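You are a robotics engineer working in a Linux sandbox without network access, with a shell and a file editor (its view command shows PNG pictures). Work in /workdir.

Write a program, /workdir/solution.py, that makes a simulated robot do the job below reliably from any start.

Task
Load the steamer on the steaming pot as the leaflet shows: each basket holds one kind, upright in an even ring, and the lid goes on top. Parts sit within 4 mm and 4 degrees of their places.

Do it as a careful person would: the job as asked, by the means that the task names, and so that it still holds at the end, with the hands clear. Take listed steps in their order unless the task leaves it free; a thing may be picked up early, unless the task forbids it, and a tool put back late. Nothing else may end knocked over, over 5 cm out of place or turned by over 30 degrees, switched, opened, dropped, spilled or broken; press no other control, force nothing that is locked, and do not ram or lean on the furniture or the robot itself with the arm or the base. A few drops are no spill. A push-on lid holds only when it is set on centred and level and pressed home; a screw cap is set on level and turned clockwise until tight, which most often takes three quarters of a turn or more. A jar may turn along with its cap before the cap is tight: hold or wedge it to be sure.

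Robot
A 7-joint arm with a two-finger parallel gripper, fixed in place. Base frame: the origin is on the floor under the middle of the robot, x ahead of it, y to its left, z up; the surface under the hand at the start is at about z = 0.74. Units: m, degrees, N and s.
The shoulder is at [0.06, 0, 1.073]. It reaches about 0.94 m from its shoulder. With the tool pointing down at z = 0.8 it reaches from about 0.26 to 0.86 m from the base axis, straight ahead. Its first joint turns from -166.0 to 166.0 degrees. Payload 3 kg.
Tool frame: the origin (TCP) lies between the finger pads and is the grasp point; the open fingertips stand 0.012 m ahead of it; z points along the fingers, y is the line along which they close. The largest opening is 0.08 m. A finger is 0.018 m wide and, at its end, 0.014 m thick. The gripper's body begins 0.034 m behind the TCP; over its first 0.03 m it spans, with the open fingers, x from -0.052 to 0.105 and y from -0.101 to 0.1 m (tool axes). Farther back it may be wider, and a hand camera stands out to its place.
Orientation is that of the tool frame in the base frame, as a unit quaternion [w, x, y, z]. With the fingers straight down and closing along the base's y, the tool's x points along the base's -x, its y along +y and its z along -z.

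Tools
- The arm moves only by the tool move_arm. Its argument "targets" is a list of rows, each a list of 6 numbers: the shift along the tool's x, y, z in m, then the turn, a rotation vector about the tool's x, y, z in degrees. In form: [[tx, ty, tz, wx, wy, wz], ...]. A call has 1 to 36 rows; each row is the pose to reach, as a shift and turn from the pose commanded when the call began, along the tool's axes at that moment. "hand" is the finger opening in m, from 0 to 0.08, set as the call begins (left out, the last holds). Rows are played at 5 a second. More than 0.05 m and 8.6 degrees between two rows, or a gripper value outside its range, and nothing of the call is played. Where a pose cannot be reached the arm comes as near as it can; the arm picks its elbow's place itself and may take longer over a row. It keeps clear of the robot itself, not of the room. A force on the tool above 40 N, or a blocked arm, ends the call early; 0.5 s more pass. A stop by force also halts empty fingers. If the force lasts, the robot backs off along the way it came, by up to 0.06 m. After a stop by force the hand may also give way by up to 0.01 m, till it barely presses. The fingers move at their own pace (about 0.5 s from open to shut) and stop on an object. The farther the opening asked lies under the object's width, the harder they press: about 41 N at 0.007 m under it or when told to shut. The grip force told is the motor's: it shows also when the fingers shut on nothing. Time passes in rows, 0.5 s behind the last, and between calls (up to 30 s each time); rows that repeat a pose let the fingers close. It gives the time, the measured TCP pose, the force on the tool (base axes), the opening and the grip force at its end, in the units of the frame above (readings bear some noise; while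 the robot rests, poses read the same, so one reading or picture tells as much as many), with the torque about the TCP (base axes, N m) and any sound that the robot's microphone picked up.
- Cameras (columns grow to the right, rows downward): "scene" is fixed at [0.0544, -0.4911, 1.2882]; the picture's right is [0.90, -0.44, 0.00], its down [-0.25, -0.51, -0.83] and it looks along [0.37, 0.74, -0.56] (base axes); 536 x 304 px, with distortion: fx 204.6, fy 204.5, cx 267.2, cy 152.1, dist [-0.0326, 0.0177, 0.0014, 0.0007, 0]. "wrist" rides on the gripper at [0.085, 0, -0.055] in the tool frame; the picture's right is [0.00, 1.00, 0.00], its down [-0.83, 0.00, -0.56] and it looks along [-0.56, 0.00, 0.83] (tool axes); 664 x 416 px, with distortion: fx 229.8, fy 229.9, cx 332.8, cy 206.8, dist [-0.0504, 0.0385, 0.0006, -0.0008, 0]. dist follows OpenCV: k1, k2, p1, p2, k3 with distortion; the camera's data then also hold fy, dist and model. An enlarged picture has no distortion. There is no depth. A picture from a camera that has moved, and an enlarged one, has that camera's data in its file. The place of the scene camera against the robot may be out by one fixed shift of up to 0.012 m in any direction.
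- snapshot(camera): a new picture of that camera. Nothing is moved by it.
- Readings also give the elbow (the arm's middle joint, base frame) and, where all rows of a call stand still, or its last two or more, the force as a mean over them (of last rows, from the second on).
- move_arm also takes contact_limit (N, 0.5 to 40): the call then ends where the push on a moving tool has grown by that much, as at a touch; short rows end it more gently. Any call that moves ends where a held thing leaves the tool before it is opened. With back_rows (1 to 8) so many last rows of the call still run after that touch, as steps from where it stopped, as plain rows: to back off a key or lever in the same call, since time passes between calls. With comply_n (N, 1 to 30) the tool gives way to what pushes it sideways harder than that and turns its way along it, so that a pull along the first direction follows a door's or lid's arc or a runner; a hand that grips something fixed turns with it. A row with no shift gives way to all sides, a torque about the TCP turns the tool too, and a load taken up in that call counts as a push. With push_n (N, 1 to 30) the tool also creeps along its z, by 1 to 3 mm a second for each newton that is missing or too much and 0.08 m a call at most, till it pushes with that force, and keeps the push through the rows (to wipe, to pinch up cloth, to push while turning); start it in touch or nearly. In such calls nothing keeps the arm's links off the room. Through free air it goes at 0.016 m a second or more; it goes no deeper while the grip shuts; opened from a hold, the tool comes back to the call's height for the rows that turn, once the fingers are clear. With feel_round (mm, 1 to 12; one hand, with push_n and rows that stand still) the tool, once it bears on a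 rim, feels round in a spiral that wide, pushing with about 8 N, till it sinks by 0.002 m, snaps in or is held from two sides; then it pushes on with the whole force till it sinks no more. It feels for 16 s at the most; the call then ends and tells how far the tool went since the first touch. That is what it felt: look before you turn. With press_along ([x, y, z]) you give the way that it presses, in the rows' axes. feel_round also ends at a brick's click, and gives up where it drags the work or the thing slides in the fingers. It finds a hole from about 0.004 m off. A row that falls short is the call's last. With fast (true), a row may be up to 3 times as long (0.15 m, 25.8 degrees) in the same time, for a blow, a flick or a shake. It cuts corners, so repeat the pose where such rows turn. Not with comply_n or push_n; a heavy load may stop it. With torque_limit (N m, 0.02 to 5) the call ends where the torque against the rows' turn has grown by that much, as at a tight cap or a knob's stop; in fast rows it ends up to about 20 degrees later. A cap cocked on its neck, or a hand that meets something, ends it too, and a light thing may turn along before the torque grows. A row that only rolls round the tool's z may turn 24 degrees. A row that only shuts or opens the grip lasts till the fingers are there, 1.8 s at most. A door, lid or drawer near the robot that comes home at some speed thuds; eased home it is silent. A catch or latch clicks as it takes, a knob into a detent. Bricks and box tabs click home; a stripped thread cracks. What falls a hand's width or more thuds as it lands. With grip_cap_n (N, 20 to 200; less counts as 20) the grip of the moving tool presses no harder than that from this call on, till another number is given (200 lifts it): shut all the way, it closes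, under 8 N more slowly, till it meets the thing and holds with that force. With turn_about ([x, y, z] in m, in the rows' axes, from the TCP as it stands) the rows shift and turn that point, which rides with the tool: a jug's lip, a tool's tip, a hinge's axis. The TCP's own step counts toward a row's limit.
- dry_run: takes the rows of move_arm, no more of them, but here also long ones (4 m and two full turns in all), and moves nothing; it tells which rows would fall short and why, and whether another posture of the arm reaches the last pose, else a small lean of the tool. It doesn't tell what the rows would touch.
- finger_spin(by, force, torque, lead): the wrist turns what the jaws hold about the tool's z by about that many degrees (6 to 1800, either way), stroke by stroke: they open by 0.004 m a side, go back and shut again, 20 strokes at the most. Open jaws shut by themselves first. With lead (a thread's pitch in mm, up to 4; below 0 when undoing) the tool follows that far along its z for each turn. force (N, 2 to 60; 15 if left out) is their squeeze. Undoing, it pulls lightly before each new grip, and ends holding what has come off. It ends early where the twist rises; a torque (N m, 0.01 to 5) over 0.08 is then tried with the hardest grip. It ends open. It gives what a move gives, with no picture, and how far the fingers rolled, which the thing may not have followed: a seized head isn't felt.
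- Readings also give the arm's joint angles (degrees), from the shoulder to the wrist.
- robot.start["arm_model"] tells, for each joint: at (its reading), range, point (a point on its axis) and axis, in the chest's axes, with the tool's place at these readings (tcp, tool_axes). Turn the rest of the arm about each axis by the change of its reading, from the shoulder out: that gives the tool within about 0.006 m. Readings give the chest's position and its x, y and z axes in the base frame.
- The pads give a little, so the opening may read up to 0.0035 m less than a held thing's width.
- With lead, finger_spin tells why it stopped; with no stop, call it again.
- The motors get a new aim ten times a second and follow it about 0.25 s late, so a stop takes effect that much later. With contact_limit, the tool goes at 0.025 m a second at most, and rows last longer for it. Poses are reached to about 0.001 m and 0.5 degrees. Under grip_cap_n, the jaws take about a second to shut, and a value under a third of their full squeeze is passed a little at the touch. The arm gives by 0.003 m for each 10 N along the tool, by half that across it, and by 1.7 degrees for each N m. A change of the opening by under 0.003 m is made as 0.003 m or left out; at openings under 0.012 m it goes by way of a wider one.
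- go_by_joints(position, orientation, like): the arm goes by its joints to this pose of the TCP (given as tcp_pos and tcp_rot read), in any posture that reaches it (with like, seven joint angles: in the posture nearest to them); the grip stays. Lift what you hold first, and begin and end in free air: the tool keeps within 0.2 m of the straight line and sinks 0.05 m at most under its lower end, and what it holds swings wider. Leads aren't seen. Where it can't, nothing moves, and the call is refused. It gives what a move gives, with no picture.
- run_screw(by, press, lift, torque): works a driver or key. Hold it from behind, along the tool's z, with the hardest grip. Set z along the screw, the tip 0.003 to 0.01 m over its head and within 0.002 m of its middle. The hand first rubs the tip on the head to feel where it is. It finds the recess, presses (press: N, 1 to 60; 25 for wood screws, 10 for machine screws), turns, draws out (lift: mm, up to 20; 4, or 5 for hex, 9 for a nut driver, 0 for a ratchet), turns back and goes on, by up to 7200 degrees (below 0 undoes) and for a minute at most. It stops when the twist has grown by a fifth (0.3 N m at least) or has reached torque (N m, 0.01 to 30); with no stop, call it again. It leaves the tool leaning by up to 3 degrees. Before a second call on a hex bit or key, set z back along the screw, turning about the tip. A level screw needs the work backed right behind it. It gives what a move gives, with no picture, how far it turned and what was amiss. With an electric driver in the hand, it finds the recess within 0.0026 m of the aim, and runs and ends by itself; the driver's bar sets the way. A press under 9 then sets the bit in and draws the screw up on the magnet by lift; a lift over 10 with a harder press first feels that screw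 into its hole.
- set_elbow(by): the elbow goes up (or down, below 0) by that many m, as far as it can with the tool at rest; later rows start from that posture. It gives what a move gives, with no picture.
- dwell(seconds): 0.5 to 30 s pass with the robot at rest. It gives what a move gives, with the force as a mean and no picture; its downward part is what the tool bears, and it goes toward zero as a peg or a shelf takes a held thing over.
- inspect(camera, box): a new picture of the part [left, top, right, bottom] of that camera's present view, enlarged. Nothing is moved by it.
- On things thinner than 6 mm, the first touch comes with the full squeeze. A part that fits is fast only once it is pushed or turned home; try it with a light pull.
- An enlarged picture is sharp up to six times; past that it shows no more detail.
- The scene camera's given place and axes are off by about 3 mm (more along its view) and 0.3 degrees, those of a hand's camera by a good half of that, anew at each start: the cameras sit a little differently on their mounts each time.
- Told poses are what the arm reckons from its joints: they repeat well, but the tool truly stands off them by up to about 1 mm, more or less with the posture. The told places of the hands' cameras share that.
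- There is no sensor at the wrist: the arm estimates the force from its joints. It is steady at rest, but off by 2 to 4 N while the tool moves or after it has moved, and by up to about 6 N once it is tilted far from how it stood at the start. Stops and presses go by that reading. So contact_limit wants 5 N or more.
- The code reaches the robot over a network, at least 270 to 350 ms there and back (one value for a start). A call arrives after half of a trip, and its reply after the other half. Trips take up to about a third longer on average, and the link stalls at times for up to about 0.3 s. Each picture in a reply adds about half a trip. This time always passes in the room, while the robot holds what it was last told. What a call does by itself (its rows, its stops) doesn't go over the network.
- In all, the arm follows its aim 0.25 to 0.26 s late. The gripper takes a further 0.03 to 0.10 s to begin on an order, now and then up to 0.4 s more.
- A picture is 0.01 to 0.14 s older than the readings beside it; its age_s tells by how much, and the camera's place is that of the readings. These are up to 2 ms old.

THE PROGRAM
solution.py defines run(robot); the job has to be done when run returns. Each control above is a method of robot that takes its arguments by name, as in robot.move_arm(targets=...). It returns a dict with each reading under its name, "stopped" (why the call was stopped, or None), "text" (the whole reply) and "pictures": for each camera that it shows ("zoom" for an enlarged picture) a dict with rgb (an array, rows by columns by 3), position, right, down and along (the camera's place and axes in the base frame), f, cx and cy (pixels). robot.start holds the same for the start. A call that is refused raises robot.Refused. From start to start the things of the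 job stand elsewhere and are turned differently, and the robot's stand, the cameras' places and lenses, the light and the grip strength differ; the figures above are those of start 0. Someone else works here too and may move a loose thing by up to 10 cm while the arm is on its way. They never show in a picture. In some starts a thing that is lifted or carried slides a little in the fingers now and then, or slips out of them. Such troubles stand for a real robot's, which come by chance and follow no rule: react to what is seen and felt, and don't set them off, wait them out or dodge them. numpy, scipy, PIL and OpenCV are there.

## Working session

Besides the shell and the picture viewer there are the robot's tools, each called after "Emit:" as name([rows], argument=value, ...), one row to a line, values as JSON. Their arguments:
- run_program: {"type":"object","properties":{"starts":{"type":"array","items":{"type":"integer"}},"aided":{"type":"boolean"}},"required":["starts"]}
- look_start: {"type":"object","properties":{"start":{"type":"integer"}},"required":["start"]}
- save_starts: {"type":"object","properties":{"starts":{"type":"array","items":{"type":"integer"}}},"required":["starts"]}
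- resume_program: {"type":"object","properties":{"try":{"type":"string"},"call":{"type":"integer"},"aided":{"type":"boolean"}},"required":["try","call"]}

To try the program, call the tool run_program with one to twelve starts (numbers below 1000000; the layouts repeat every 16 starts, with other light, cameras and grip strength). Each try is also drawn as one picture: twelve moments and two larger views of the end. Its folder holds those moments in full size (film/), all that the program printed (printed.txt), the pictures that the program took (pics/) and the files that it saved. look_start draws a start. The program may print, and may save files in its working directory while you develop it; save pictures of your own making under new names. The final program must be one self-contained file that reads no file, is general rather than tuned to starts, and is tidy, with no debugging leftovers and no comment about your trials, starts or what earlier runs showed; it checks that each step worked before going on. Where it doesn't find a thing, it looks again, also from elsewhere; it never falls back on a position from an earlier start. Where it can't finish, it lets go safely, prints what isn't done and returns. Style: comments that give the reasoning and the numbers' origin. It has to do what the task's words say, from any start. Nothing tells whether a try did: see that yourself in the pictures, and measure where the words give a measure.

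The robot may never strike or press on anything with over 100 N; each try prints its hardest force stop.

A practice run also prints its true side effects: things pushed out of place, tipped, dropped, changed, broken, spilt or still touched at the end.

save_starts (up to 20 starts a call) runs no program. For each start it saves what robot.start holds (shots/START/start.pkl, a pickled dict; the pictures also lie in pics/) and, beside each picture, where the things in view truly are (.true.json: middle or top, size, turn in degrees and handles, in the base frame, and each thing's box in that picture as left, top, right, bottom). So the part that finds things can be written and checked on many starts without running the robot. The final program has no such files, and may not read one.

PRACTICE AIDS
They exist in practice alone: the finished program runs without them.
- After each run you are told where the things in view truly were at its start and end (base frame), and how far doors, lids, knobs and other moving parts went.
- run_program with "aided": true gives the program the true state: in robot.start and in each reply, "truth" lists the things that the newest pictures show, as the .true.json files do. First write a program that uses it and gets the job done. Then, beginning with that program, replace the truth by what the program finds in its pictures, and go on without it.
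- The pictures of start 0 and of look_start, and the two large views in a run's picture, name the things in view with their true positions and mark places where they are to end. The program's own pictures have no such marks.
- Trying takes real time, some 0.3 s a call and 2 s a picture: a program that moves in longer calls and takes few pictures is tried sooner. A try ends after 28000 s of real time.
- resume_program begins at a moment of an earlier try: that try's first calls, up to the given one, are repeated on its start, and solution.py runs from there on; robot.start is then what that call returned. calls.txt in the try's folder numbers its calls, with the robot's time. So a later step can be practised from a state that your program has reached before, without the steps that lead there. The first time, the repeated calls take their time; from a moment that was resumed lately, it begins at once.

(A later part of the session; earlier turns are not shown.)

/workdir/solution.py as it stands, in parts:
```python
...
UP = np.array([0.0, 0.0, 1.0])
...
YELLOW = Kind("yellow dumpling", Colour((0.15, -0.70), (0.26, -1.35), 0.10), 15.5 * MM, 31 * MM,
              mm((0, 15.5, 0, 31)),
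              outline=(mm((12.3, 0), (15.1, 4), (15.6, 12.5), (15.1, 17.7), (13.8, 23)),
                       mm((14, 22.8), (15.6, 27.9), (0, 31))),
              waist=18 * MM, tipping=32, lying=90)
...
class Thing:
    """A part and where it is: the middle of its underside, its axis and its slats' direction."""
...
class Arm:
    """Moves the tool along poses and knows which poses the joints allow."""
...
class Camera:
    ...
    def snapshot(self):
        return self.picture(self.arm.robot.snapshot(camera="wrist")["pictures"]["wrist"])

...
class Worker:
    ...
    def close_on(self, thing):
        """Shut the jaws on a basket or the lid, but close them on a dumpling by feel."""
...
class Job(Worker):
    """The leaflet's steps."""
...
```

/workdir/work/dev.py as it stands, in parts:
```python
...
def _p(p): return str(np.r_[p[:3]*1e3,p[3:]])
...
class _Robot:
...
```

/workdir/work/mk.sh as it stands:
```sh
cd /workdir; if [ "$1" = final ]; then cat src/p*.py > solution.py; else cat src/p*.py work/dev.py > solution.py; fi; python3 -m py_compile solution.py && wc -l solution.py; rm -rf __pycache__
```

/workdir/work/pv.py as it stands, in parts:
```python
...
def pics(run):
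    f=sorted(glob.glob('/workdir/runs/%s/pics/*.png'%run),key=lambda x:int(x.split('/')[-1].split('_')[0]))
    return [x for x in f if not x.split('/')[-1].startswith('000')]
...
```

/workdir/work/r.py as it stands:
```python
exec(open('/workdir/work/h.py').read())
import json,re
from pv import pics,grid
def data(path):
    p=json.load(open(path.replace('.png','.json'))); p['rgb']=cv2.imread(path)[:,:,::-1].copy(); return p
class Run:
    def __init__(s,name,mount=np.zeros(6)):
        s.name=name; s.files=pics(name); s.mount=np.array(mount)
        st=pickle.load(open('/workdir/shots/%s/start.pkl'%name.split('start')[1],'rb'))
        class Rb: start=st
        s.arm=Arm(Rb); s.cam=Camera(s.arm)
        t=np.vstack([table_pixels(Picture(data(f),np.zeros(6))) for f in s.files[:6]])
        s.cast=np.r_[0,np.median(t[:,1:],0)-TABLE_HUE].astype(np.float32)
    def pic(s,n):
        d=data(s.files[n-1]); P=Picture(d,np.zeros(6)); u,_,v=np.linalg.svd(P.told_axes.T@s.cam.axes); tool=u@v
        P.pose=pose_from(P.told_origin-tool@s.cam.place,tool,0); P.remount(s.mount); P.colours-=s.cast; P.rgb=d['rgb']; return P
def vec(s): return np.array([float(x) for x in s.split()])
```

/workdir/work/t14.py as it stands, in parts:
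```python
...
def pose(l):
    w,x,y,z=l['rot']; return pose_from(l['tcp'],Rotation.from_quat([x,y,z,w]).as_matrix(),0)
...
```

Emit:
resume_program(try="039_start86", call=667)

```text
start 86: the program ran to its end; ended at 1188 s after 4 calls; force stops 0; side effects: st open0 is still touched; picture: runs/046_start86/film.png
truly, at the start (base frame, m): steaming pot middle [0.461, 0.425, 0.77], turned -46.0 degrees; bamboo basket middle [0.364, 0.612, 0.768], turned -45.0 degrees; white bun middle [0.757, 0.427, 0.756], turned 63.0 degrees; white bun middle [0.622, 0.193, 0.766], turned 75.0 degrees; white bun middle [0.433, 0.173, 0.756], turned 60.0 degrees; white bun middle [0.332, 0.325, 0.756], turned -114.0 degrees; bamboo basket middle [0.23, 0.746, 0.768], turned -5.0 degrees; round green dumpling middle [0.672, 0.105, 0.764], turned 130.0 degrees; round green dumpling middle [0.551, 0.226, 0.764], turned -179.0 degrees; round green dumpling middle [0.488, 0.13, 0.754], turned 76.0 degrees; round green dumpling middle [0.851, 0.329, 0.754], turned 141.0 degrees; bamboo basket middle [0.249, 0.468, 0.768], turned 45.0 degrees; open yellow dumpling middle [0.537, 0.371, 0.755], turned -135.0 degrees; open yellow dumpling middle [0.498, 0.26, 0.765], turned 54.0 degrees; open yellow dumpling middle [0.356, 0.218, 0.755], turned 150.0 degrees; open yellow dumpling middle [0.454, 0.235, 0.765], turned 60.0 degrees
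truly, at the end (base frame, m): steaming pot middle [0.461, 0.425, 0.77], turned -46.0 degrees; bamboo basket middle [0.462, 0.426, 0.82], turned -46.0 degrees; bamboo basket middle [0.461, 0.427, 0.916], turned -46.0 degrees; bamboo basket middle [0.461, 0.428, 0.868], turned -44.0 degrees; open yellow dumpling middle [0.617, 0.197, 0.849], turned -102.0 degrees; open yellow dumpling middle [0.712, 0.239, 0.765], turned 51.0 degrees; open yellow dumpling middle [0.356, 0.218, 0.755], turned 150.0 degrees; open yellow dumpling middle [0.454, 0.235, 0.765], turned 60.0 degrees; open yellow dumpling middle [0.77, 0.098, 0.755], turned 149.0 degrees; bamboo lid middle [0.069, 0.618, 0.769], turned -45.0 degrees; square board middle [0.633, 0.23, 0.745], turned -45.0 degrees; cross trivet middle [0.859, -0.025, 0.746], turned 0.0 degrees; long sleeve middle [0.967, 0.058, 0.803], turned -45.0 degrees
1183.7 c1 p0    [559.6  23.7 867.3   1.8   0.1  -0.1] J [68.6, 28.9, -63.3, 134.8, 42.4, 39.6, -28.4] F 3.1 
1186.6 c2 p0    [620.4 199.1 850.   30.   39.8  -0.3] J [50.3, 59.2, -43.2, 74.0, 23.9, 98.4, -24.5] F 3.1 
1188.2 c3 p0    [620.4 199.5 850.7  30.   39.9   0.2] J [35.7, 51.7, -20.2, 74.5, 7.6, 95.4, -14.9] F 3.2
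```

Emit:
resume_program(try="025_start59", call=629)

```text
start 59: the program ran to its end; ended at 1175 s after 7 calls; force stops 0; side effects: none; picture: runs/047_start59/film.png
truly, at the start (base frame, m): steaming pot middle [0.465, 0.346, 0.77], turned -42.0 degrees; bamboo basket middle [0.369, 0.533, 0.768], turned -47.0 degrees; white bun middle [0.787, 0.053, 0.756], turned -165.0 degrees; white bun middle [0.687, 0.116, 0.766], turned -88.0 degrees; white bun middle [0.568, 0.13, 0.766], turned -9.0 degrees; white bun middle [0.655, 0.038, 0.766], turned -8.0 degrees; bamboo basket middle [0.29, 0.743, 0.768], turned 69.0 degrees; round green dumpling middle [0.823, 0.315, 0.754], turned -84.0 degrees; round green dumpling middle [0.343, 0.235, 0.754], turned 103.0 degrees; round green dumpling middle [0.81, 0.126, 0.759], turned 179.0 degrees; round green dumpling middle [0.679, 0.253, 0.764], turned 145.0 degrees; bamboo basket middle [0.231, 0.414, 0.768], turned 42.0 degrees; open yellow dumpling middle [0.75, 0.299, 0.755], turned -56.0 degrees; open yellow dumpling middle [0.708, -0.051, 0.755], turned 179.0 degrees; open yellow dumpling middle [0.396, 0.182, 0.755], turned 5.0 degrees; open yellow dumpling middle [0.536, -0.006, 0.755], turned 131.0 degrees
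truly, at the end (base frame, m): steaming pot middle [0.465, 0.346, 0.77], turned -42.0 degrees; bamboo basket middle [0.465, 0.345, 0.82], turned -42.0 degrees; bamboo basket middle [0.465, 0.346, 0.916], turned 138.0 degrees; bamboo basket middle [0.465, 0.346, 0.868], turned -41.0 degrees; open yellow dumpling middle [0.481, 0.383, 0.915], turned 51.0 degrees; open yellow dumpling middle [0.429, 0.325, 0.915], turned -58.0 degrees; open yellow dumpling middle [0.419, 0.124, 0.755], turned 12.0 degrees; open yellow dumpling middle [0.433, 0.373, 0.915], turned -178.0 degrees; open yellow dumpling middle [0.505, 0.341, 0.915], turned 10.0 degrees; bamboo lid middle [0.112, 0.579, 0.769], turned -32.0 degrees; square board middle [0.633, 0.159, 0.745], turned -45.0 degrees
1157.9 c1 p0    [392.2 106.6 830.9  28.2  -1.2  -0.1] J [62.9, 28.9, -56.3, 138.5, -131.5, -32.9, 119.1] F 0.0 
1157.9 c1 p0 STOP it fell short goal [393.4 107.3 873.8  27.5   0.    0. ] at [392.2 106.6 830.9  28.2  -1.2  -0.1] [62.9, 28.9, -56.3, 138.5, -131.5, -32.9, 119.1] [-0.1, -0.7, -1.5] 'out of reach, approached as far as the arm can: row 1 (row 1: joint 6, 7 at its end (1 is at the shoulder); short by 0.019 m and 1.0 degrees)'
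1158.9 c2 p0    [391.2 105.8 835.1  28.1  -1.6  -0.1] J [63.4, 27.9, -57.0, 139.0, -131.9, -32.6, 119.0] F 0.1 
1158.9 c2 p0 STOP it fell short goal [ 392.2  106.6 1120.    28.2    0.     0. ] at [391.2 105.8 835.1  28.1  -1.6  -0.1] [63.4, 27.9, -57.0, 139.0, -131.9, -32.6, 119.0] [0.3, 0.1, -0.9] 'out of reach, approached as far as the arm can: row 1 (row 1: joint 6, 7 at its end (1 is at the shoulder); short by 0.028 m and 0.0 degrees)'
1167.2 c3 p0    [ 436.2  -48.4 1120.1  172.8   22.1    0.1] J [-8.5, -45.1, 1.2, 158.3, 1.2, 44.7, -181.0] F 0.0 
1172.5 c4 p0    [421.2 110.3 854.4  42.    1.8   0.2] J [-46.2, -2.1, 64.3, 159.3, 3.5, 23.3, -27.2] F 0.1 
1173.8 c5 p0    [420.1 123.8 830.   30.3  -0.   -0.4] J [-41.0, 8.2, 54.8, 158.6, -23.5, 18.0, 5.8] F 0.1 
1174.9 c6 p0    [420.  123.7 829.9  29.7  -0.   -0.4] J [-41.0, 8.2, 54.8, 158.6, -23.2, 17.9, 5.9] F 0.1
```

```bash
cd /workdir && sh work/mk.sh final && rm -rf work/src_048 && cp -r src work/src_048 && cp solution.py work/sol_048.py && awk 'length>100{print FNR": "$0}' solution.py; grep -n -E "_say|_state|pickle|open\(" solution.py; diff work/sol_039.py solution.py; cat work/ver.py; ls runs | tail -3
```

```text
2172 solution.py
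1507c1507
<         """Go up by the joints, which gets out of any posture, on the way that has the most room."""
---
>         """Get out of a cramped posture by the joints, on the way up that has the most room."""
1516c1516,1519
<         arm.swing(max(goals, key=room) if self.scene.clutter else goals[0])
---
>         for goal in sorted(goals, key=room, reverse=True) if self.scene.clutter else goals:
>             with contextlib.suppress(arm.robot.Refused):
>                 return arm.swing(goal)
>         raise Setback("the arm finds no way up")
1527a1531,1540
>     def unwind(self):
>         """Level the hand as low down as there is room for it; that mostly turns the wrist back."""
>         pose, points = self.arm.pose, self.riding_points()
>         needed = min(0.02, 0.8 * self.room(pose, points))
>         for height in np.arange(pose[2] + 0.05, SURVEY_HEIGHT, 0.03):
>             level = within_reach(make_pose([*pose[:2], height], pose[3]))
>             if self.room(subdivide([pose, level], 0.015, 8.0), points) >= needed:
>                 self.arm.follow([level])
>                 return
> 
1535c1548
<         if self.arm.turned_over or self.arm.follow(way):
---
>         if self.arm.follow(way) or self.arm.turned_over:
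1539a1553,1554
>         if self.arm.turned_over:
>             self.unwind()
2118c2133
<         """Draw back, and put down whatever the hand still holds."""
---
>         """Draw back and put down what the hand holds: on a free spot, or else where it was."""
2121,2123c2136,2140
<         if self.held and self.held.kind in DUMPLINGS:
<             self.set_aside()
<         elif self.held:
---
>         small = self.held and self.held.kind in DUMPLINGS
>         if small:
>             with contextlib.suppress(Setback):
>                 self.set_aside()
>         if self.held:
2125c2142
<             self.let_go(self.source, arm.opening + 0.025)
---
>             self.let_go(self.source, arm.opening + (8 if small else 25) * MM)
"""Measure the finished rings of unaided tries from their saved pictures, against the true pot."""
exec(open('/workdir/work/r.py').read())
import sys
from multiprocessing import Pool
np.set_printoptions(precision=1,suppress=True,linewidth=200)
TRUE=eval(open('/workdir/work/true_%s.txt'%sys.argv[1]).read())
class Run2(Run):
    def __init__(s,name):
        s.name=name; s.files=pics(name); s.mount=np.zeros(6)
        class Rb: start=pickle.load(open('/workdir/shots/0/start.pkl','rb'))
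        s.arm=Arm(Rb); s.cam=Camera(s.arm)
        t=np.vstack([table_pixels(Picture(data(f),np.zeros(6))) for f in s.files[:6]])
        s.cast=np.r_[0,np.median(t[:,1:],0)-TABLE_HUE].astype(np.float32)
def one(start):
    x,y,turn,bs=TRUE[start]; R=Run2('%s_start%d'%(sys.argv[1],start)); pot=Thing(POT,np.array([x,y,.74]),UP,turn)
    meta=[json.load(open(f.replace('.png','.json'))) for f in R.files]
    zoom=[i+1 for i,m in enumerate(meta) if 'dist' not in m]
    def aimed(n,target):
        m=meta[n-1]; d=target-m['position']; r=np.linalg.norm(d); z=d@m['along']
        if z<=0: return False
        h,w=cv2.imread(R.files[n-1]).shape[:2] if .17<r<.36 else (0,0)
        px=np.array([m['cx']+m['f']*(d@m['right'])/z,m['cy']+m['f']*(d@m['down'])/z])
        return h and np.abs(px/[w,h]-.5).max()<.22 and .17<w/m['f']*z<.42
    for k in range(len(zoom)-5):
        if zoom[k+5]-zoom[k]==5 and zoom[k]-1 not in zoom and all(aimed(n,pot.at(.06)) for n in zoom[k:k+6]):
            m,f,a=calibrate([R.pic(n) for n in zoom[k:k+6]],pot)
            if a>.6: R.mount=m; break
    out=['%d mount %s'%(start,R.mount*1e3)]; ims=[]
    for L,(kind,count) in enumerate(LAYERS):
        bx,by,bt=bs[L]; b0=Thing(BASKET,np.array([bx,by,.792+.048*L]),UP,bt); done=False
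        C=[n for n in zoom if n+1 in zoom and aimed(n,b0.at(.056)) and aimed(n+1,b0.at(.056))]
        for n in C[::-1]:
            P=[R.pic(n),R.pic(n+1)]
            if len(dumplings_in(b0,kind,P))<count: continue
            b,a=find_round(P,b0,leeway(4,4,3),1)
            if a<.5 or abs(b.foot[2]-b0.foot[2])>.004: continue
            b=Thing(BASKET,b.at(.056)-.056*UP,UP,bt)
            sc=Scene(); sc.stack=[b]; sc.slate=Slab(np.zeros(3),0,np.ones(3)*.01); sc.loaded=dumplings_in(b,kind,P); ag=[]
            for g in sc.loaded:
                f,a=find_dumpling(sc.singled_out(P,g),g,sc.ground_under); ag.append(a)
                if a>.4: g.foot,g.axis=f.foot,f.axis
            def errs(c,t,shift=0):
                t=min((t,t+180),key=lambda t:sum(min(apart(q,g.foot+shift) for q in c+RING_RADIUS*heading(t+(np.arange(count)+.5)*360/count)) for g in sc.loaded))
                Q=c+RING_RADIUS*heading(t+(np.arange(count)+.5)*360/count)
                return np.array([min(apart(q,g.foot+shift) for q in Q) for g in sc.loaded])*1e3
            out.append('   %s pic %d  vs basket %s  vs pot %s  tilt %s agree %.2f'%(kind.name[0],n,errs(b.foot,bt),errs(pot.foot,turn,b0.foot-b.foot),np.array([g.tilt for g in sc.loaded]),min(ag)))
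            ims.append(P[0].rgb[:,:,::-1]); done=True; break
        if not done: out.append('   %s NOT FOUND'%kind.name); ims.append(np.zeros((9,9,3),np.uint8))
    return '\n'.join(out),ims
if __name__=='__main__':
    with Pool(2) as pool: res=pool.map(one,list(TRUE))
    for r,_ in res: print(r)
    ims=[]
    for s,(_,I) in zip(TRUE,res):
        for i in I:
            i=np.ascontiguousarray(i); cv2.putText(i,str(s),(5,40),0,1.4,(0,0,255),3); ims.append(i)
    grid(ims,6,260,230,'/workdir/work/rings_%s.png'%sys.argv[1])
045_start86
046_start86
047_start59
```

Emit:
run_program(starts=[91,92,93,94,95,96,97,98,99,100,101,102])

```text
start 91: the program ran to its end; ended at 1367 s after 779 calls; force stops 0; side effects: none; picture: runs/048_start91/film.png
truly, at the start (base frame, m): steaming pot middle [0.465, 0.346, 0.77], turned -42.0 degrees; bamboo basket middle [0.369, 0.533, 0.768], turned -47.0 degrees; white bun middle [0.787, 0.053, 0.756], turned -165.0 degrees; white bun middle [0.687, 0.116, 0.766], turned -88.0 degrees; white bun middle [0.568, 0.13, 0.766], turned -9.0 degrees; white bun middle [0.655, 0.038, 0.766], turned -8.0 degrees; bamboo basket middle [0.29, 0.743, 0.768], turned 69.0 degrees; round green dumpling middle [0.823, 0.315, 0.754], turned -84.0 degrees; round green dumpling middle [0.343, 0.235, 0.754], turned 103.0 degrees; round green dumpling middle [0.81, 0.126, 0.759], turned 179.0 degrees; round green dumpling middle [0.679, 0.253, 0.764], turned 145.0 degrees; bamboo basket middle [0.231, 0.414, 0.768], turned 42.0 degrees; open yellow dumpling middle [0.75, 0.299, 0.755], turned -56.0 degrees; open yellow dumpling middle [0.708, -0.051, 0.755], turned 179.0 degrees; open yellow dumpling middle [0.396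, 0.182, 0.755], turned 5.0 degrees; open yellow dumpling middle [0.536, -0.006, 0.755], turned 131.0 degrees
truly, at the end (base frame, m): steaming pot middle [0.465, 0.346, 0.77], turned -42.0 degrees; bamboo basket middle [0.465, 0.345, 0.82], turned -42.0 degrees; bamboo basket middle [0.465, 0.345, 0.916], turned 139.0 degrees; bamboo basket middle [0.464, 0.347, 0.868], turned -41.0 degrees; bamboo lid middle [0.466, 0.347, 0.965], turned -32.0 degrees; leaflet middle [0.657, 0.573, 0.873], turned -39.0 degrees
The steamer is loaded.

start 92: the program ran to its end; ended at 1514 s after 905 calls; force stops 0; side effects: none; picture: runs/048_start92/film.png
truly, at the start (base frame, m): steaming pot middle [0.439, 0.474, 0.77], turned -41.0 degrees; bamboo basket middle [0.338, 0.641, 0.768], turned -40.0 degrees; white bun middle [0.468, 0.135, 0.756], turned 29.0 degrees; white bun middle [0.549, 0.395, 0.766], turned 16.0 degrees; white bun middle [0.623, 0.08, 0.761], turned -118.0 degrees; white bun middle [0.76, 0.452, 0.756], turned -7.0 degrees; bamboo basket middle [0.235, 0.838, 0.768], turned 47.0 degrees; round green dumpling middle [0.631, 0.199, 0.764], turned -91.0 degrees; round green dumpling middle [0.53, 0.105, 0.759], turned 133.0 degrees; round green dumpling middle [0.478, 0.308, 0.764], turned 151.0 degrees; round green dumpling middle [0.36, 0.24, 0.754], turned 142.0 degrees; bamboo basket middle [0.194, 0.513, 0.768], turned 35.0 degrees; open yellow dumpling middle [0.759, 0.279, 0.765], turned -67.0 degrees; open yellow dumpling middle [0.439, 0.264, 0.765], turned 36.0 degrees; open yellow dumpling middle [0.713, 0.109, 0.755], turned 41.0 degrees; open yellow dumpling middle [0.663, 0.375, 0.765], turned -138.0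 degrees
truly, at the end (base frame, m): steaming pot middle [0.439, 0.474, 0.77], turned -41.0 degrees; bamboo basket middle [0.439, 0.474, 0.82], turned -42.0 degrees; bamboo basket middle [0.439, 0.477, 0.916], turned -39.0 degrees; bamboo basket middle [0.438, 0.475, 0.868], turned -40.0 degrees; bamboo lid middle [0.44, 0.477, 0.965], turned 100.0 degrees; leaflet middle [0.61, 0.702, 0.873], turned -35.0 degrees
The steamer is loaded.

start 93: the program ran to its end; ended at 1409 s after 801 calls; force stops 0; side effects: none; picture: runs/048_start93/film.png
truly, at the start (base frame, m): steaming pot middle [0.357, 0.464, 0.77], turned -45.0 degrees; bamboo basket middle [0.267, 0.639, 0.768], turned -44.0 degrees; white bun middle [0.686, 0.281, 0.766], turned -86.0 degrees; white bun middle [0.537, 0.24, 0.766], turned 130.0 degrees; white bun middle [0.707, 0.433, 0.756], turned 7.0 degrees; white bun middle [0.261, 0.303, 0.756], turned 10.0 degrees; bamboo basket middle [0.149, 0.845, 0.768], turned -19.0 degrees; round green dumpling middle [0.445, 0.351, 0.764], turned 174.0 degrees; round green dumpling middle [0.482, 0.196, 0.764], turned -74.0 degrees; round green dumpling middle [0.712, 0.173, 0.754], turned 50.0 degrees; round green dumpling middle [0.58, 0.365, 0.764], turned 73.0 degrees; bamboo basket middle [0.122, 0.508, 0.768], turned 36.0 degrees; open yellow dumpling middle [0.379, 0.257, 0.765], turned 99.0 degrees; open yellow dumpling middle [0.285, 0.228, 0.755], turned -164.0 degrees; open yellow dumpling middle [0.218, 0.385, 0.755], turned 77.0 degrees; open yellow dumpling middle [0.534, 0.32, 0.765], turned 93.0 degrees
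truly, at the end (base frame, m): steaming pot middle [0.357, 0.464, 0.77], turned -45.0 degrees; bamboo basket middle [0.356, 0.464, 0.82], turned -46.0 degrees; bamboo basket middle [0.358, 0.466, 0.916], turned -44.0 degrees; bamboo basket middle [0.358, 0.464, 0.868], turned -45.0 degrees; bamboo lid middle [0.358, 0.466, 0.965], turned -46.0 degrees; leaflet middle [0.56, 0.666, 0.873], turned -52.0 degrees
At the lid: the lid slipped out of the fingers; looking again.
The steamer is loaded.

start 94: the program ran to its end; ended at 1316 s after 763 calls; force stops 0; side effects: none; picture: runs/048_start94/film.png
truly, at the start (base frame, m): steaming pot middle [0.457, 0.416, 0.77], turned 136.0 degrees; bamboo basket middle [0.329, 0.576, 0.768], turned -45.0 degrees; white bun middle [0.621, 0.328, 0.766], turned 127.0 degrees; white bun middle [0.704, 0.208, 0.766], turned 8.0 degrees; white bun middle [0.721, 0.347, 0.756], turned 63.0 degrees; white bun middle [0.331, 0.187, 0.756], turned 99.0 degrees; bamboo basket middle [0.264, 0.783, 0.768], turned 133.0 degrees; round green dumpling middle [0.525, 0.003, 0.754], turned 74.0 degrees; round green dumpling middle [0.262, 0.278, 0.754], turned -58.0 degrees; round green dumpling middle [0.474, 0.053, 0.754], turned 131.0 degrees; round green dumpling middle [0.62, 0.039, 0.764], turned -141.0 degrees; bamboo basket middle [0.195, 0.435, 0.768], turned 38.0 degrees; open yellow dumpling middle [0.793, 0.188, 0.765], turned -33.0 degrees; open yellow dumpling middle [0.458, 0.147, 0.765], turned -139.0 degrees; open yellow dumpling middle [0.705, 0.009, 0.756], turned 50.0 degrees; open yellow dumpling middle [0.668, 0.273, 0.765], turned 115.0 degrees
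truly, at the end (base frame, m): steaming pot middle [0.457, 0.416, 0.77], turned 136.0 degrees; bamboo basket middle [0.456, 0.416, 0.82], turned -44.0 degrees; bamboo basket middle [0.457, 0.418, 0.916], turned 136.0 degrees; bamboo basket middle [0.457, 0.417, 0.868], turned -43.0 degrees; bamboo lid middle [0.456, 0.418, 0.965], turned -38.0 degrees; leaflet middle [0.578, 0.639, 0.873], turned -41.0 degrees
The steamer is loaded.

start 95: the program ran to its end; ended at 1621 s after 931 calls; force stops 0; side effects: st open2 broken; picture: runs/048_start95/film.png
truly, at the start (base frame, m): steaming pot middle [0.494, 0.461, 0.77], turned -42.0 degrees; bamboo basket middle [0.404, 0.644, 0.768], turned -41.0 degrees; white bun middle [0.6, 0.251, 0.766], turned -165.0 degrees; white bun middle [0.668, 0.287, 0.766], turned -166.0 degrees; white bun middle [0.687, 0.025, 0.756], turned 12.0 degrees; white bun middle [0.8, 0.132, 0.756], turned -177.0 degrees; bamboo basket middle [0.294, 0.834, 0.768], turned -132.0 degrees; round green dumpling middle [0.806, 0.345, 0.759], turned -111.0 degrees; round green dumpling middle [0.57, 0.314, 0.764], turned -125.0 degrees; round green dumpling middle [0.609, 0.069, 0.754], turned -47.0 degrees; round green dumpling middle [0.454, 0.238, 0.754], turned 123.0 degrees; bamboo basket middle [0.265, 0.513, 0.768], turned 35.0 degrees; open yellow dumpling middle [0.623, 0.458, 0.755], turned 45.0 degrees; open yellow dumpling middle [0.785, 0.263, 0.765], turned -27.0 degrees; open yellow dumpling middle [0.514, 0.166, 0.755], turned 95.0 degrees; open yellow dumpling middle [0.678, 0.161, 0.765], turned 63.0 degrees
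truly, at the end (base frame, m): steaming pot middle [0.494, 0.461, 0.77], turned -42.0 degrees; bamboo basket middle [0.495, 0.462, 0.82], turned -42.0 degrees; bamboo basket middle [0.495, 0.463, 0.916], turned 139.0 degrees; bamboo basket middle [0.494, 0.463, 0.868], turned -42.0 degrees; bamboo lid middle [0.495, 0.464, 0.965], turned -135.0 degrees; leaflet middle [0.721, 0.617, 0.873], turned -43.0 degrees; square board middle [0.668, 0.265, 0.745], turned -45.0 degrees
At the ring of 5 yellow dumplings: the yellow dumpling slipped out of the fingers; looking again.
The steamer is loaded.

start 96: the program ran to its end; ended at 1711 s after 966 calls; force stops 0; side effects: none; picture: runs/048_start96/film.png
truly, at the start (base frame, m): steaming pot middle [0.58, 0.03, 0.77], turned -90.0 degrees; bamboo basket middle [0.65, 0.23, 0.768], turned -93.0 degrees; white bun middle [0.702, -0.085, 0.762], turned -111.0 degrees; white bun middle [0.839, -0.243, 0.756], turned -92.0 degrees; white bun middle [0.637, -0.334, 0.766], turned -18.0 degrees; white bun middle [0.417, 0.045, 0.756], turned 104.0 degrees; bamboo basket middle [0.75, 0.429, 0.768], turned -103.0 degrees; round green dumpling middle [0.611, -0.109, 0.764], turned 98.0 degrees; round green dumpling middle [0.459, -0.152, 0.764], turned -125.0 degrees; round green dumpling middle [0.506, -0.403, 0.754], turned 149.0 degrees; round green dumpling middle [0.374, -0.155, 0.754], turned 163.0 degrees; bamboo basket middle [0.45, 0.225, 0.768], turned -10.0 degrees; open yellow dumpling middle [0.431, -0.349, 0.765], turned 13.0 degrees; open yellow dumpling middle [0.74, -0.198, 0.756], turned 90.0 degrees; open yellow dumpling middle [0.727, 0.06, 0.755], turned 168.0 degrees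; open yellow dumpling middle [0.769, -0.274, 0.755], turned -147.0 degrees
truly, at the end (base frame, m): steaming pot middle [0.58, 0.03, 0.77], turned -90.0 degrees; bamboo basket middle [0.58, 0.03, 0.82], turned -90.0 degrees; bamboo basket middle [0.58, 0.03, 0.916], turned -90.0 degrees; bamboo basket middle [0.579, 0.03, 0.868], turned -90.0 degrees; bamboo lid middle [0.58, 0.03, 0.965], turned -92.0 degrees; leaflet middle [0.888, 0.086, 0.873], turned -95.0 degrees
At basket 1: the yellow dumpling slipped out of the fingers; looking again.
The steamer is loaded.

start 97: the program ran to its end; ended at 1522 s after 876 calls; force stops 0; side effects: none; picture: runs/048_start97/film.png
truly, at the start (base frame, m): steaming pot middle [0.555, 0.018, 0.77], turned -96.0 degrees; bamboo basket middle [0.622, 0.224, 0.768], turned -85.0 degrees; white bun middle [0.493, -0.269, 0.766], turned -13.0 degrees; white bun middle [0.325, -0.076, 0.756], turned 165.0 degrees; white bun middle [0.394, 0.087, 0.756], turned -113.0 degrees; white bun middle [0.711, -0.193, 0.756], turned 13.0 degrees; bamboo basket middle [0.618, 0.438, 0.768], turned -22.0 degrees; round green dumpling middle [0.387, -0.323, 0.764], turned 129.0 degrees; round green dumpling middle [0.4, -0.088, 0.76], turned -12.0 degrees; round green dumpling middle [0.326, -0.143, 0.754], turned -106.0 degrees; round green dumpling middle [0.378, -0.243, 0.764], turned -9.0 degrees; bamboo basket middle [0.397, 0.231, 0.768], turned -9.0 degrees; open yellow dumpling middle [0.348, -0.451, 0.755], turned -154.0 degrees; open yellow dumpling middle [0.478, -0.436, 0.755], turned -162.0 degrees; open yellow dumpling middle [0.554, -0.262, 0.765], turned 27.0 degrees; open yellow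 dumpling middle [0.696, -0.274, 0.755], turned -153.0 degrees
truly, at the end (base frame, m): steaming pot middle [0.555, 0.018, 0.77], turned -96.0 degrees; bamboo basket middle [0.555, 0.017, 0.82], turned -97.0 degrees; bamboo basket middle [0.556, 0.018, 0.916], turned -96.0 degrees; bamboo basket middle [0.555, 0.017, 0.868], turned -96.0 degrees; bamboo lid middle [0.556, 0.016, 0.965], turned -86.0 degrees; leaflet middle [0.833, 0.091, 0.873], turned -93.0 degrees
At the ring of 5 yellow dumplings: the yellow dumpling slipped out of the fingers; looking again.
The steamer is loaded.

start 98: the program ran to its end; ended at 1255 s after 696 calls; force stops 0; side effects: none; picture: runs/048_start98/film.png
truly, at the start (base frame, m): steaming pot middle [0.346, 0.449, 0.77], turned -43.0 degrees; bamboo basket middle [0.253, 0.666, 0.768], turned -48.0 degrees; white bun middle [0.319, 0.217, 0.756], turned -160.0 degrees; white bun middle [0.449, 0.265, 0.766], turned -85.0 degrees; white bun middle [0.506, 0.362, 0.766], turned 23.0 degrees; white bun middle [0.481, 0.193, 0.766], turned -109.0 degrees; bamboo basket middle [0.131, 0.816, 0.768], turned 42.0 degrees; round green dumpling middle [0.633, 0.206, 0.764], turned -104.0 degrees; round green dumpling middle [0.189, 0.358, 0.754], turned 44.0 degrees; round green dumpling middle [0.76, 0.226, 0.754], turned -146.0 degrees; round green dumpling middle [0.528, 0.124, 0.764], turned 60.0 degrees; bamboo basket middle [0.126, 0.517, 0.768], turned 32.0 degrees; open yellow dumpling middle [0.556, 0.424, 0.765], turned -90.0 degrees; open yellow dumpling middle [0.402, 0.326, 0.765], turned -84.0 degrees; open yellow dumpling middle [0.694, 0.302, 0.765], turned 57.0 degrees; open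 yellow dumpling middle [0.378, 0.179, 0.755], turned 156.0 degrees
truly, at the end (base frame, m): steaming pot middle [0.346, 0.449, 0.77], turned -43.0 degrees; bamboo basket middle [0.346, 0.45, 0.868], turned -43.0 degrees; bamboo basket middle [0.346, 0.449, 0.916], turned -43.0 degrees; bamboo basket middle [0.345, 0.448, 0.82], turned -42.0 degrees; bamboo lid middle [0.345, 0.449, 0.965], turned -52.0 degrees; leaflet middle [0.57, 0.642, 0.873], turned -47.0 degrees; square board middle [0.534, 0.291, 0.745], turned -47.0 degrees
The steamer is loaded.

start 99: the program ran to its end; ended at 1416 s after 806 calls; force stops 0; side effects: none; picture: runs/048_start99/film.png
truly, at the start (base frame, m): steaming pot middle [0.432, 0.476, 0.77], turned -45.0 degrees; bamboo basket middle [0.33, 0.65, 0.768], turned -43.0 degrees; white bun middle [0.596, 0.404, 0.766], turned -51.0 degrees; white bun middle [0.618, 0.198, 0.766], turned 75.0 degrees; white bun middle [0.707, 0.164, 0.761], turned -65.0 degrees; white bun middle [0.701, 0.08, 0.756], turned -48.0 degrees; bamboo basket middle [0.225, 0.848, 0.768], turned 102.0 degrees; round green dumpling middle [0.843, 0.226, 0.754], turned -165.0 degrees; round green dumpling middle [0.503, 0.346, 0.764], turned -89.0 degrees; round green dumpling middle [0.433, 0.274, 0.764], turned -79.0 degrees; round green dumpling middle [0.765, 0.459, 0.754], turned -162.0 degrees; bamboo basket middle [0.187, 0.518, 0.768], turned 36.0 degrees; open yellow dumpling middle [0.687, 0.324, 0.765], turned -103.0 degrees; open yellow dumpling middle [0.704, 0.261, 0.765], turned 2.0 degrees; open yellow dumpling middle [0.632, 0.029, 0.755], turned 153.0 degrees; open yellow dumpling middle [0.471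, 0.123, 0.755], turned -61.0 degrees
truly, at the end (base frame, m): steaming pot middle [0.432, 0.476, 0.77], turned -45.0 degrees; bamboo basket middle [0.432, 0.476, 0.82], turned -45.0 degrees; bamboo basket middle [0.433, 0.476, 0.916], turned 135.0 degrees; bamboo basket middle [0.432, 0.475, 0.868], turned 135.0 degrees; bamboo lid middle [0.433, 0.475, 0.965], turned 144.0 degrees; leaflet middle [0.611, 0.72, 0.873], turned -47.0 degrees
The steamer is loaded.

start 100: the program ran to its end; ended at 1596 s after 906 calls; force stops 0; side effects: none; picture: runs/048_start100/film.png
truly, at the start (base frame, m): steaming pot middle [0.321, 0.399, 0.77], turned -46.0 degrees; bamboo basket middle [0.242, 0.593, 0.768], turned -48.0 degrees; white bun middle [0.48, 0.275, 0.766], turned -102.0 degrees; white bun middle [0.41, 0.057, 0.756], turned -23.0 degrees; white bun middle [0.261, 0.219, 0.756], turned -43.0 degrees; white bun middle [0.37, 0.113, 0.756], turned -57.0 degrees; bamboo basket middle [0.18, 0.852, 0.768], turned 25.0 degrees; round green dumpling middle [0.62, 0.253, 0.764], turned 94.0 degrees; round green dumpling middle [0.556, 0.318, 0.764], turned 80.0 degrees; round green dumpling middle [0.358, 0.192, 0.764], turned -138.0 degrees; round green dumpling middle [0.181, 0.324, 0.754], turned -52.0 degrees; bamboo basket middle [0.074, 0.482, 0.768], turned 34.0 degrees; open yellow dumpling middle [0.673, 0.434, 0.755], turned 30.0 degrees; open yellow dumpling middle [0.452, 0.108, 0.765], turned -50.0 degrees; open yellow dumpling middle [0.543, 0.184, 0.765], turned 170.0 degrees; open yellow dumpling middle [0.312, 0.141, 0.755], turned 67.0 degrees
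truly, at the end (base frame, m): steaming pot middle [0.321, 0.399, 0.77], turned -46.0 degrees; bamboo basket middle [0.321, 0.401, 0.82], turned -45.0 degrees; bamboo basket middle [0.321, 0.4, 0.916], turned -46.0 degrees; bamboo basket middle [0.32, 0.401, 0.868], turned -46.0 degrees; bamboo lid middle [0.32, 0.4, 0.965], turned 21.0 degrees; leaflet middle [0.495, 0.64, 0.873], turned -42.0 degrees; square board middle [0.491, 0.23, 0.745], turned -45.0 degrees
At basket 1: the basket slipped out of the fingers; looking again.
At the ring of 5 yellow dumplings: the yellow dumpling slipped out of the fingers; looking again.
The steamer is loaded.

start 101: the program ran to its end; ended at 2170 s after 1251 calls; force stops 0; side effects: st open1 broken; st open3 broken; picture: runs/048_start101/film.png
truly, at the start (base frame, m): steaming pot middle [0.351, 0.384, 0.77], turned -48.0 degrees; bamboo basket middle [0.246, 0.588, 0.768], turned -46.0 degrees; white bun middle [0.693, 0.331, 0.756], turned 91.0 degrees; white bun middle [0.656, 0.175, 0.766], turned 163.0 degrees; white bun middle [0.606, 0.226, 0.766], turned 119.0 degrees; white bun middle [0.268, 0.218, 0.756], turned -159.0 degrees; bamboo basket middle [0.133, 0.809, 0.768], turned 26.0 degrees; round green dumpling middle [0.364, 0.206, 0.764], turned -64.0 degrees; round green dumpling middle [0.193, 0.32, 0.754], turned 27.0 degrees; round green dumpling middle [0.472, 0.097, 0.764], turned 18.0 degrees; round green dumpling middle [0.482, 0.264, 0.764], turned -140.0 degrees; bamboo basket middle [0.127, 0.445, 0.768], turned 41.0 degrees; open yellow dumpling middle [0.592, 0.319, 0.765], turned -173.0 degrees; open yellow dumpling middle [0.758, 0.17, 0.755], turned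 115.0 degrees; open yellow dumpling middle [0.473, 0.376, 0.755], turned -130.0 degrees; open yellow dumpling middle [0.411, 0.038, 0.755], turned -158.0 degrees
truly, at the end (base frame, m): steaming pot middle [0.383, 0.461, 0.77], turned -48.0 degrees; bamboo basket middle [0.382, 0.461, 0.82], turned -49.0 degrees; bamboo basket middle [0.383, 0.463, 0.916], turned -47.0 degrees; bamboo basket middle [0.382, 0.462, 0.868], turned -49.0 degrees; bamboo lid middle [0.382, 0.463, 0.965], turned -61.0 degrees; leaflet middle [0.536, 0.627, 0.873], turned -44.0 degrees
At basket 1: the pot is not where it was; looking again.
At basket 1: the basket slipped out of the fingers; looking again.
At basket 1: the yellow dumpling slipped out of the fingers; looking again.
The steamer is loaded.

start 102: the program ran to its end; ended at 1453 s after 839 calls; force stops 0; side effects: none; picture: runs/048_start102/film.png
truly, at the start (base frame, m): steaming pot middle [0.461, 0.425, 0.77], turned -46.0 degrees; bamboo basket middle [0.364, 0.612, 0.768], turned -45.0 degrees; white bun middle [0.757, 0.428, 0.756], turned 63.0 degrees; white bun middle [0.621, 0.193, 0.766], turned 75.0 degrees; white bun middle [0.433, 0.173, 0.756], turned 60.0 degrees; white bun middle [0.332, 0.325, 0.756], turned -114.0 degrees; bamboo basket middle [0.23, 0.746, 0.768], turned -5.0 degrees; round green dumpling middle [0.672, 0.105, 0.764], turned 130.0 degrees; round green dumpling middle [0.551, 0.226, 0.764], turned -179.0 degrees; round green dumpling middle [0.488, 0.13, 0.754], turned 76.0 degrees; round green dumpling middle [0.851, 0.33, 0.754], turned 141.0 degrees; bamboo basket middle [0.248, 0.468, 0.768], turned 45.0 degrees; open yellow dumpling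 middle [0.537, 0.371, 0.755], turned -135.0 degrees; open yellow dumpling middle [0.498, 0.26, 0.765], turned 54.0 degrees; open yellow dumpling middle [0.356, 0.218, 0.755], turned 150.0 degrees; open yellow dumpling middle [0.454, 0.235, 0.765], turned 60.0 degrees
truly, at the end (base frame, m): steaming pot middle [0.461, 0.425, 0.77], turned -46.0 degrees; bamboo basket middle [0.461, 0.426, 0.82], turned -46.0 degrees; bamboo basket middle [0.461, 0.426, 0.916], turned -46.0 degrees; bamboo basket middle [0.46, 0.427, 0.868], turned -46.0 degrees; bamboo lid middle [0.461, 0.426, 0.965], turned -45.0 degrees; leaflet middle [0.628, 0.693, 0.873], turned -44.0 degrees
The steamer is loaded.
```

```bash
cd /workdir; cat work/pv.py; ls runs/048_start95 runs/048_start95/pics | head -20; python3 - <<'E'
import re
for s in (95,101):
    L=[l.split() for l in open(f'/workdir/runs/048_start{s}/calls.txt')]
    code={'move_arm':'m','dwell':'d','inspect':'I','snapshot':'S','go_by_joints':'G','set_elbow':'e'}
    t=''.join(code[l[3]] for l in L)
    pic=0; pics=[]
    for c in t: pic+=c in 'IS'; pics.append(pic)
    print(s)
    for m in re.finditer(r'(mm?dddd)+|md(?!d)|(GS)+',t):
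        print('  call',m.start()+1,'-',m.end(),'t',L[m.start()][1],'pic',pics[m.start()],'grip x%d'%m[0].count('dddd') if 'dddd' in m[0] else 'SURVEY' if 'G' in m[0] else 'hard')
E
```

```text
import sys,cv2,glob,numpy as np
def pics(run):
    f=sorted(glob.glob('/workdir/runs/%s/pics/*.png'%run),key=lambda x:int(x.split('/')[-1].split('_')[0]))
    return [x for x in f if not x.split('/')[-1].startswith('000')]
def fitin(im,w,h):
    s=min(w/im.shape[1],h/im.shape[0]); x=cv2.resize(im,None,fx=s,fy=s,interpolation=cv2.INTER_AREA); o=np.zeros((h,w,3),np.uint8); x=x[:h,:w]; o[:x.shape[0],:x.shape[1]]=x; return o
def grid(ims,cols=3,w=480,h=400,path='/workdir/work/a.png'):
    ims=[fitin(i,w,h) for i in ims]
    while len(ims)%cols: ims.append(np.zeros_like(ims[0]))
    cv2.imwrite(path,np.vstack([np.hstack(ims[i:i+cols]) for i in range(0,len(ims),cols)]))
if __name__=='__main__':
    ims=[]
    for a in sys.argv[1:]:
        run,ns=a.split(':'); P=pics(run)
        ims+=[cv2.imread(P[int(n)-1]) for n in ns.split(',')]
    print([i.shape for i in ims]); grid(ims)
runs/048_start95:
calls.txt
film
film.png
pics
printed.txt
solution.py

runs/048_start95/pics:
000_scene.json
000_scene.png
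000_wrist.json
000_wrist.png
005_wrist.json
005_wrist.png
007_wrist.json
007_wrist.png
010_wrist.json
010_wrist.png
012_wrist.json
95
  call 3 - 28 t 5.7 pic 0 SURVEY
  call 56 - 79 t 103.1 pic 23 grip x4
  call 97 - 108 t 172.2 pic 27 grip x2
  call 126 - 127 t 229.2 pic 31 hard
  call 155 - 166 t 278.9 pic 41 grip x2
  call 193 - 210 t 341.0 pic 51 grip x3
  call 234 - 251 t 415.8 pic 59 grip x3
  call 286 - 297 t 501.5 pic 71 grip x2
  call 326 - 327 t 575.2 pic 81 hard
  call 355 - 378 t 627.3 pic 91 grip x4
  call 401 - 412 t 706.0 pic 99 grip x2
  call 430 - 447 t 753.9 pic 103 grip x3
  call 478 - 489 t 834.3 pic 113 grip x2
  call 516 - 539 t 902.4 pic 123 grip x4
  call 572 - 573 t 998.0 pic 135 hard
  call 603 - 614 t 1054.8 pic 145 grip x2
  call 630 - 641 t 1101.4 pic 149 grip x2
  call 666 - 683 t 1162.8 pic 157 grip x3
  call 705 - 716 t 1228.0 pic 165 grip x2
  call 723 - 748 t 1255.3 pic 166 SURVEY
  call 767 - 784 t 1345.5 pic 185 grip x3
  call 811 - 816 t 1420.8 pic 195 grip x1
  call 845 - 886 t 1482.4 pic 206 grip x7
  call 915 - 916 t 1594.3 pic 216 hard
101
  call 3 - 30 t 6.0 pic 0 SURVEY
  call 53 - 76 t 100.5 pic 24 grip x4
  call 94 - 105 t 172.1 pic 28 grip x2
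  call 121 - 132 t 216.9 pic 32 grip x2
  call 149 - 160 t 261.4 pic 37 grip x2
  call 180 - 181 t 318.3 pic 41 hard
  call 195 - 222 t 349.6 pic 42 SURVEY
  call 249 - 260 t 448.7 pic 66 grip x2
  call 278 - 279 t 497.8 pic 70 hard
  call 285 - 310 t 510.4 pic 70 SURVEY
  call 333 - 344 t 602.2 pic 93 grip x2
  call 351 - 378 t 629.0 pic 94 SURVEY
  call 404 - 421 t 729.2 pic 118 grip x3
  call 437 - 438 t 787.9 pic 122 hard
  call 466 - 489 t 837.2 pic 132 grip x4
  call 513 - 530 t 912.0 pic 141 grip x3
  call 553 - 576 t 984.4 pic 149 grip x4
  call 598 - 609 t 1058.9 pic 157 grip x2
  call 628 - 645 t 1104.0 pic 161 grip x3
  call 671 - 682 t 1174.6 pic 169 grip x2
  call 700 - 701 t 1225.8 pic 173 hard
  call 731 - 742 t 1279.5 pic 183 grip x2
  call 767 - 778 t 1338.9 pic 192 grip x2
  call 806 - 823 t 1405.0 pic 203 grip x3
  call 845 - 862 t 1470.5 pic 211 grip x3
  call 888 - 899 t 1545.1 pic 221 grip x2
  call 916 - 917 t 1595.4 pic 225 hard
  call 947 - 958 t 1652.8 pic 235 grip x2
  call 976 - 993 t 1700.4 pic 239 grip x3
  call 1016 - 1027 t 1767.9 pic 247 grip x2
  call 1051 - 1092 t 1833.5 pic 255 grip x7
  call 1118 - 1129 t 1945.6 pic 263 grip x2
  call 1154 - 1189 t 2012.6 pic 271 grip x6
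  call 1214 - 1215 t 2112.2 pic 279 hard
  call 1236 - 1237 t 2147.8 pic 285 hard
```

View /workdir/runs/048_start101/film.png

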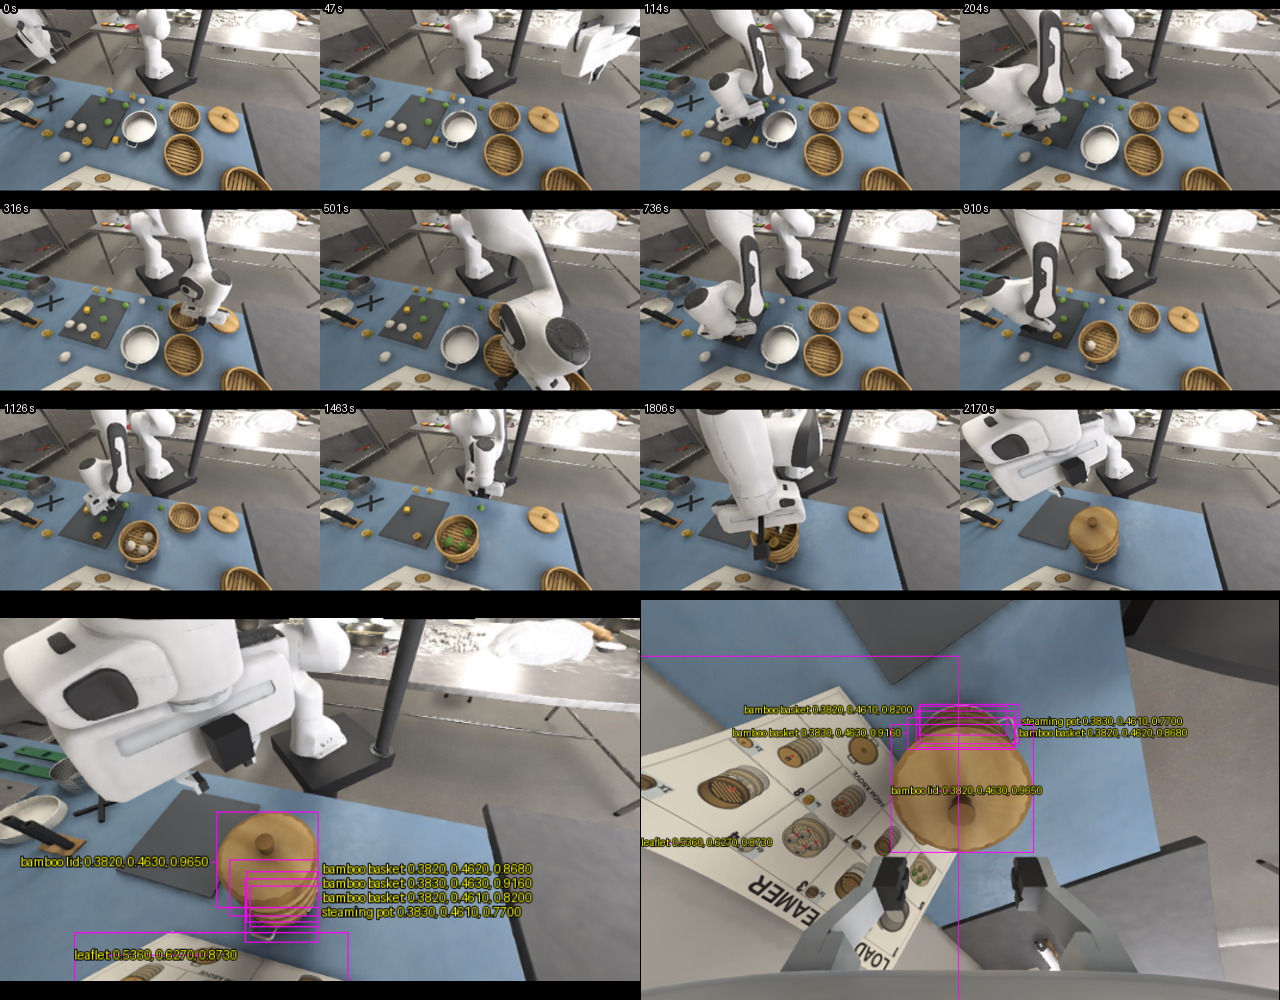

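```bash
cd /workdir && python3 work/pv.py 048_start95:205,206,207 048_start101:254,255,256,270,271,272; cat > work/x14.py <<'E'

def run(robot):
    rb=_Robot(robot); rb.start=dict(robot.start,pictures=robot.snapshot(camera="wrist")["pictures"]); job=Job(rb); arm=job.arm
    _n=Arm.note; out=[]
    def note(s,r,y=None): _n(s,r,y); out.append('%.1f/%.1f'%(r['finger_gap']*1e3,r['grip_force']))
    Arm.note=note
    _h=Arm.hand
    def hand(s,o): out.append('\n hand %.1f:'%(o*1e3)); _h(s,o)
    Arm.hand=hand
    print(_p(arm.pose),arm.opening,arm.reading['grip_force'])
    job.slips[YELLOW]=1
    piece=Thing(YELLOW,arm.pose[:3]-.023*UP,UP)
    try: job.close_on(piece)
    except Exception: print(_tb.format_exc())
    robot.inspect(camera="wrist",box=[260,220,410,370])
    print(' '.join(out))
E
cat src/p*.py work/dev.py work/x14.py > solution.py; sed -n 842,890p runs/048_start95/calls.txt | awk '{printf "%s %s %s; ",$1,$2,$4}'
```

```text
[(415, 664, 3), (415, 664, 3), (415, 664, 3), (415, 664, 3), (415, 664, 3), (415, 664, 3), (415, 664, 3), (415, 664, 3), (415, 664, 3)]
842 1476.9 inspect; 843 1480.5 move_arm; 844 1480.9 inspect; 845 1482.4 move_arm; 846 1484.0 move_arm; 847 1485.3 dwell; 848 1486.7 dwell; 849 1488.1 dwell; 850 1489.5 dwell; 851 1490.5 move_arm; 852 1491.7 move_arm; 853 1493.1 dwell; 854 1494.7 dwell; 855 1496.0 dwell; 856 1497.3 dwell; 857 1498.4 move_arm; 858 1499.5 move_arm; 859 1500.8 dwell; 860 1502.2 dwell; 861 1503.5 dwell; 862 1504.9 dwell; 863 1505.9 move_arm; 864 1506.9 move_arm; 865 1508.2 dwell; 866 1509.6 dwell; 867 1510.9 dwell; 868 1512.3 dwell; 869 1513.8 move_arm; 870 1515.0 move_arm; 871 1516.4 dwell; 872 1517.7 dwell; 873 1519.0 dwell; 874 1520.3 dwell; 875 1521.8 move_arm; 876 1523.1 move_arm; 877 1524.5 dwell; 878 1525.8 dwell; 879 1527.2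 dwell; 880 1528.5 dwell; 881 1530.0 move_arm; 882 1531.4 move_arm; 883 1532.8 dwell; 884 1534.1 dwell; 885 1535.4 dwell; 886 1536.8 dwell; 887 1538.6 move_arm; 888 1544.0 move_arm; 889 1546.2 move_arm; 890 1546.5 inspect; 
```

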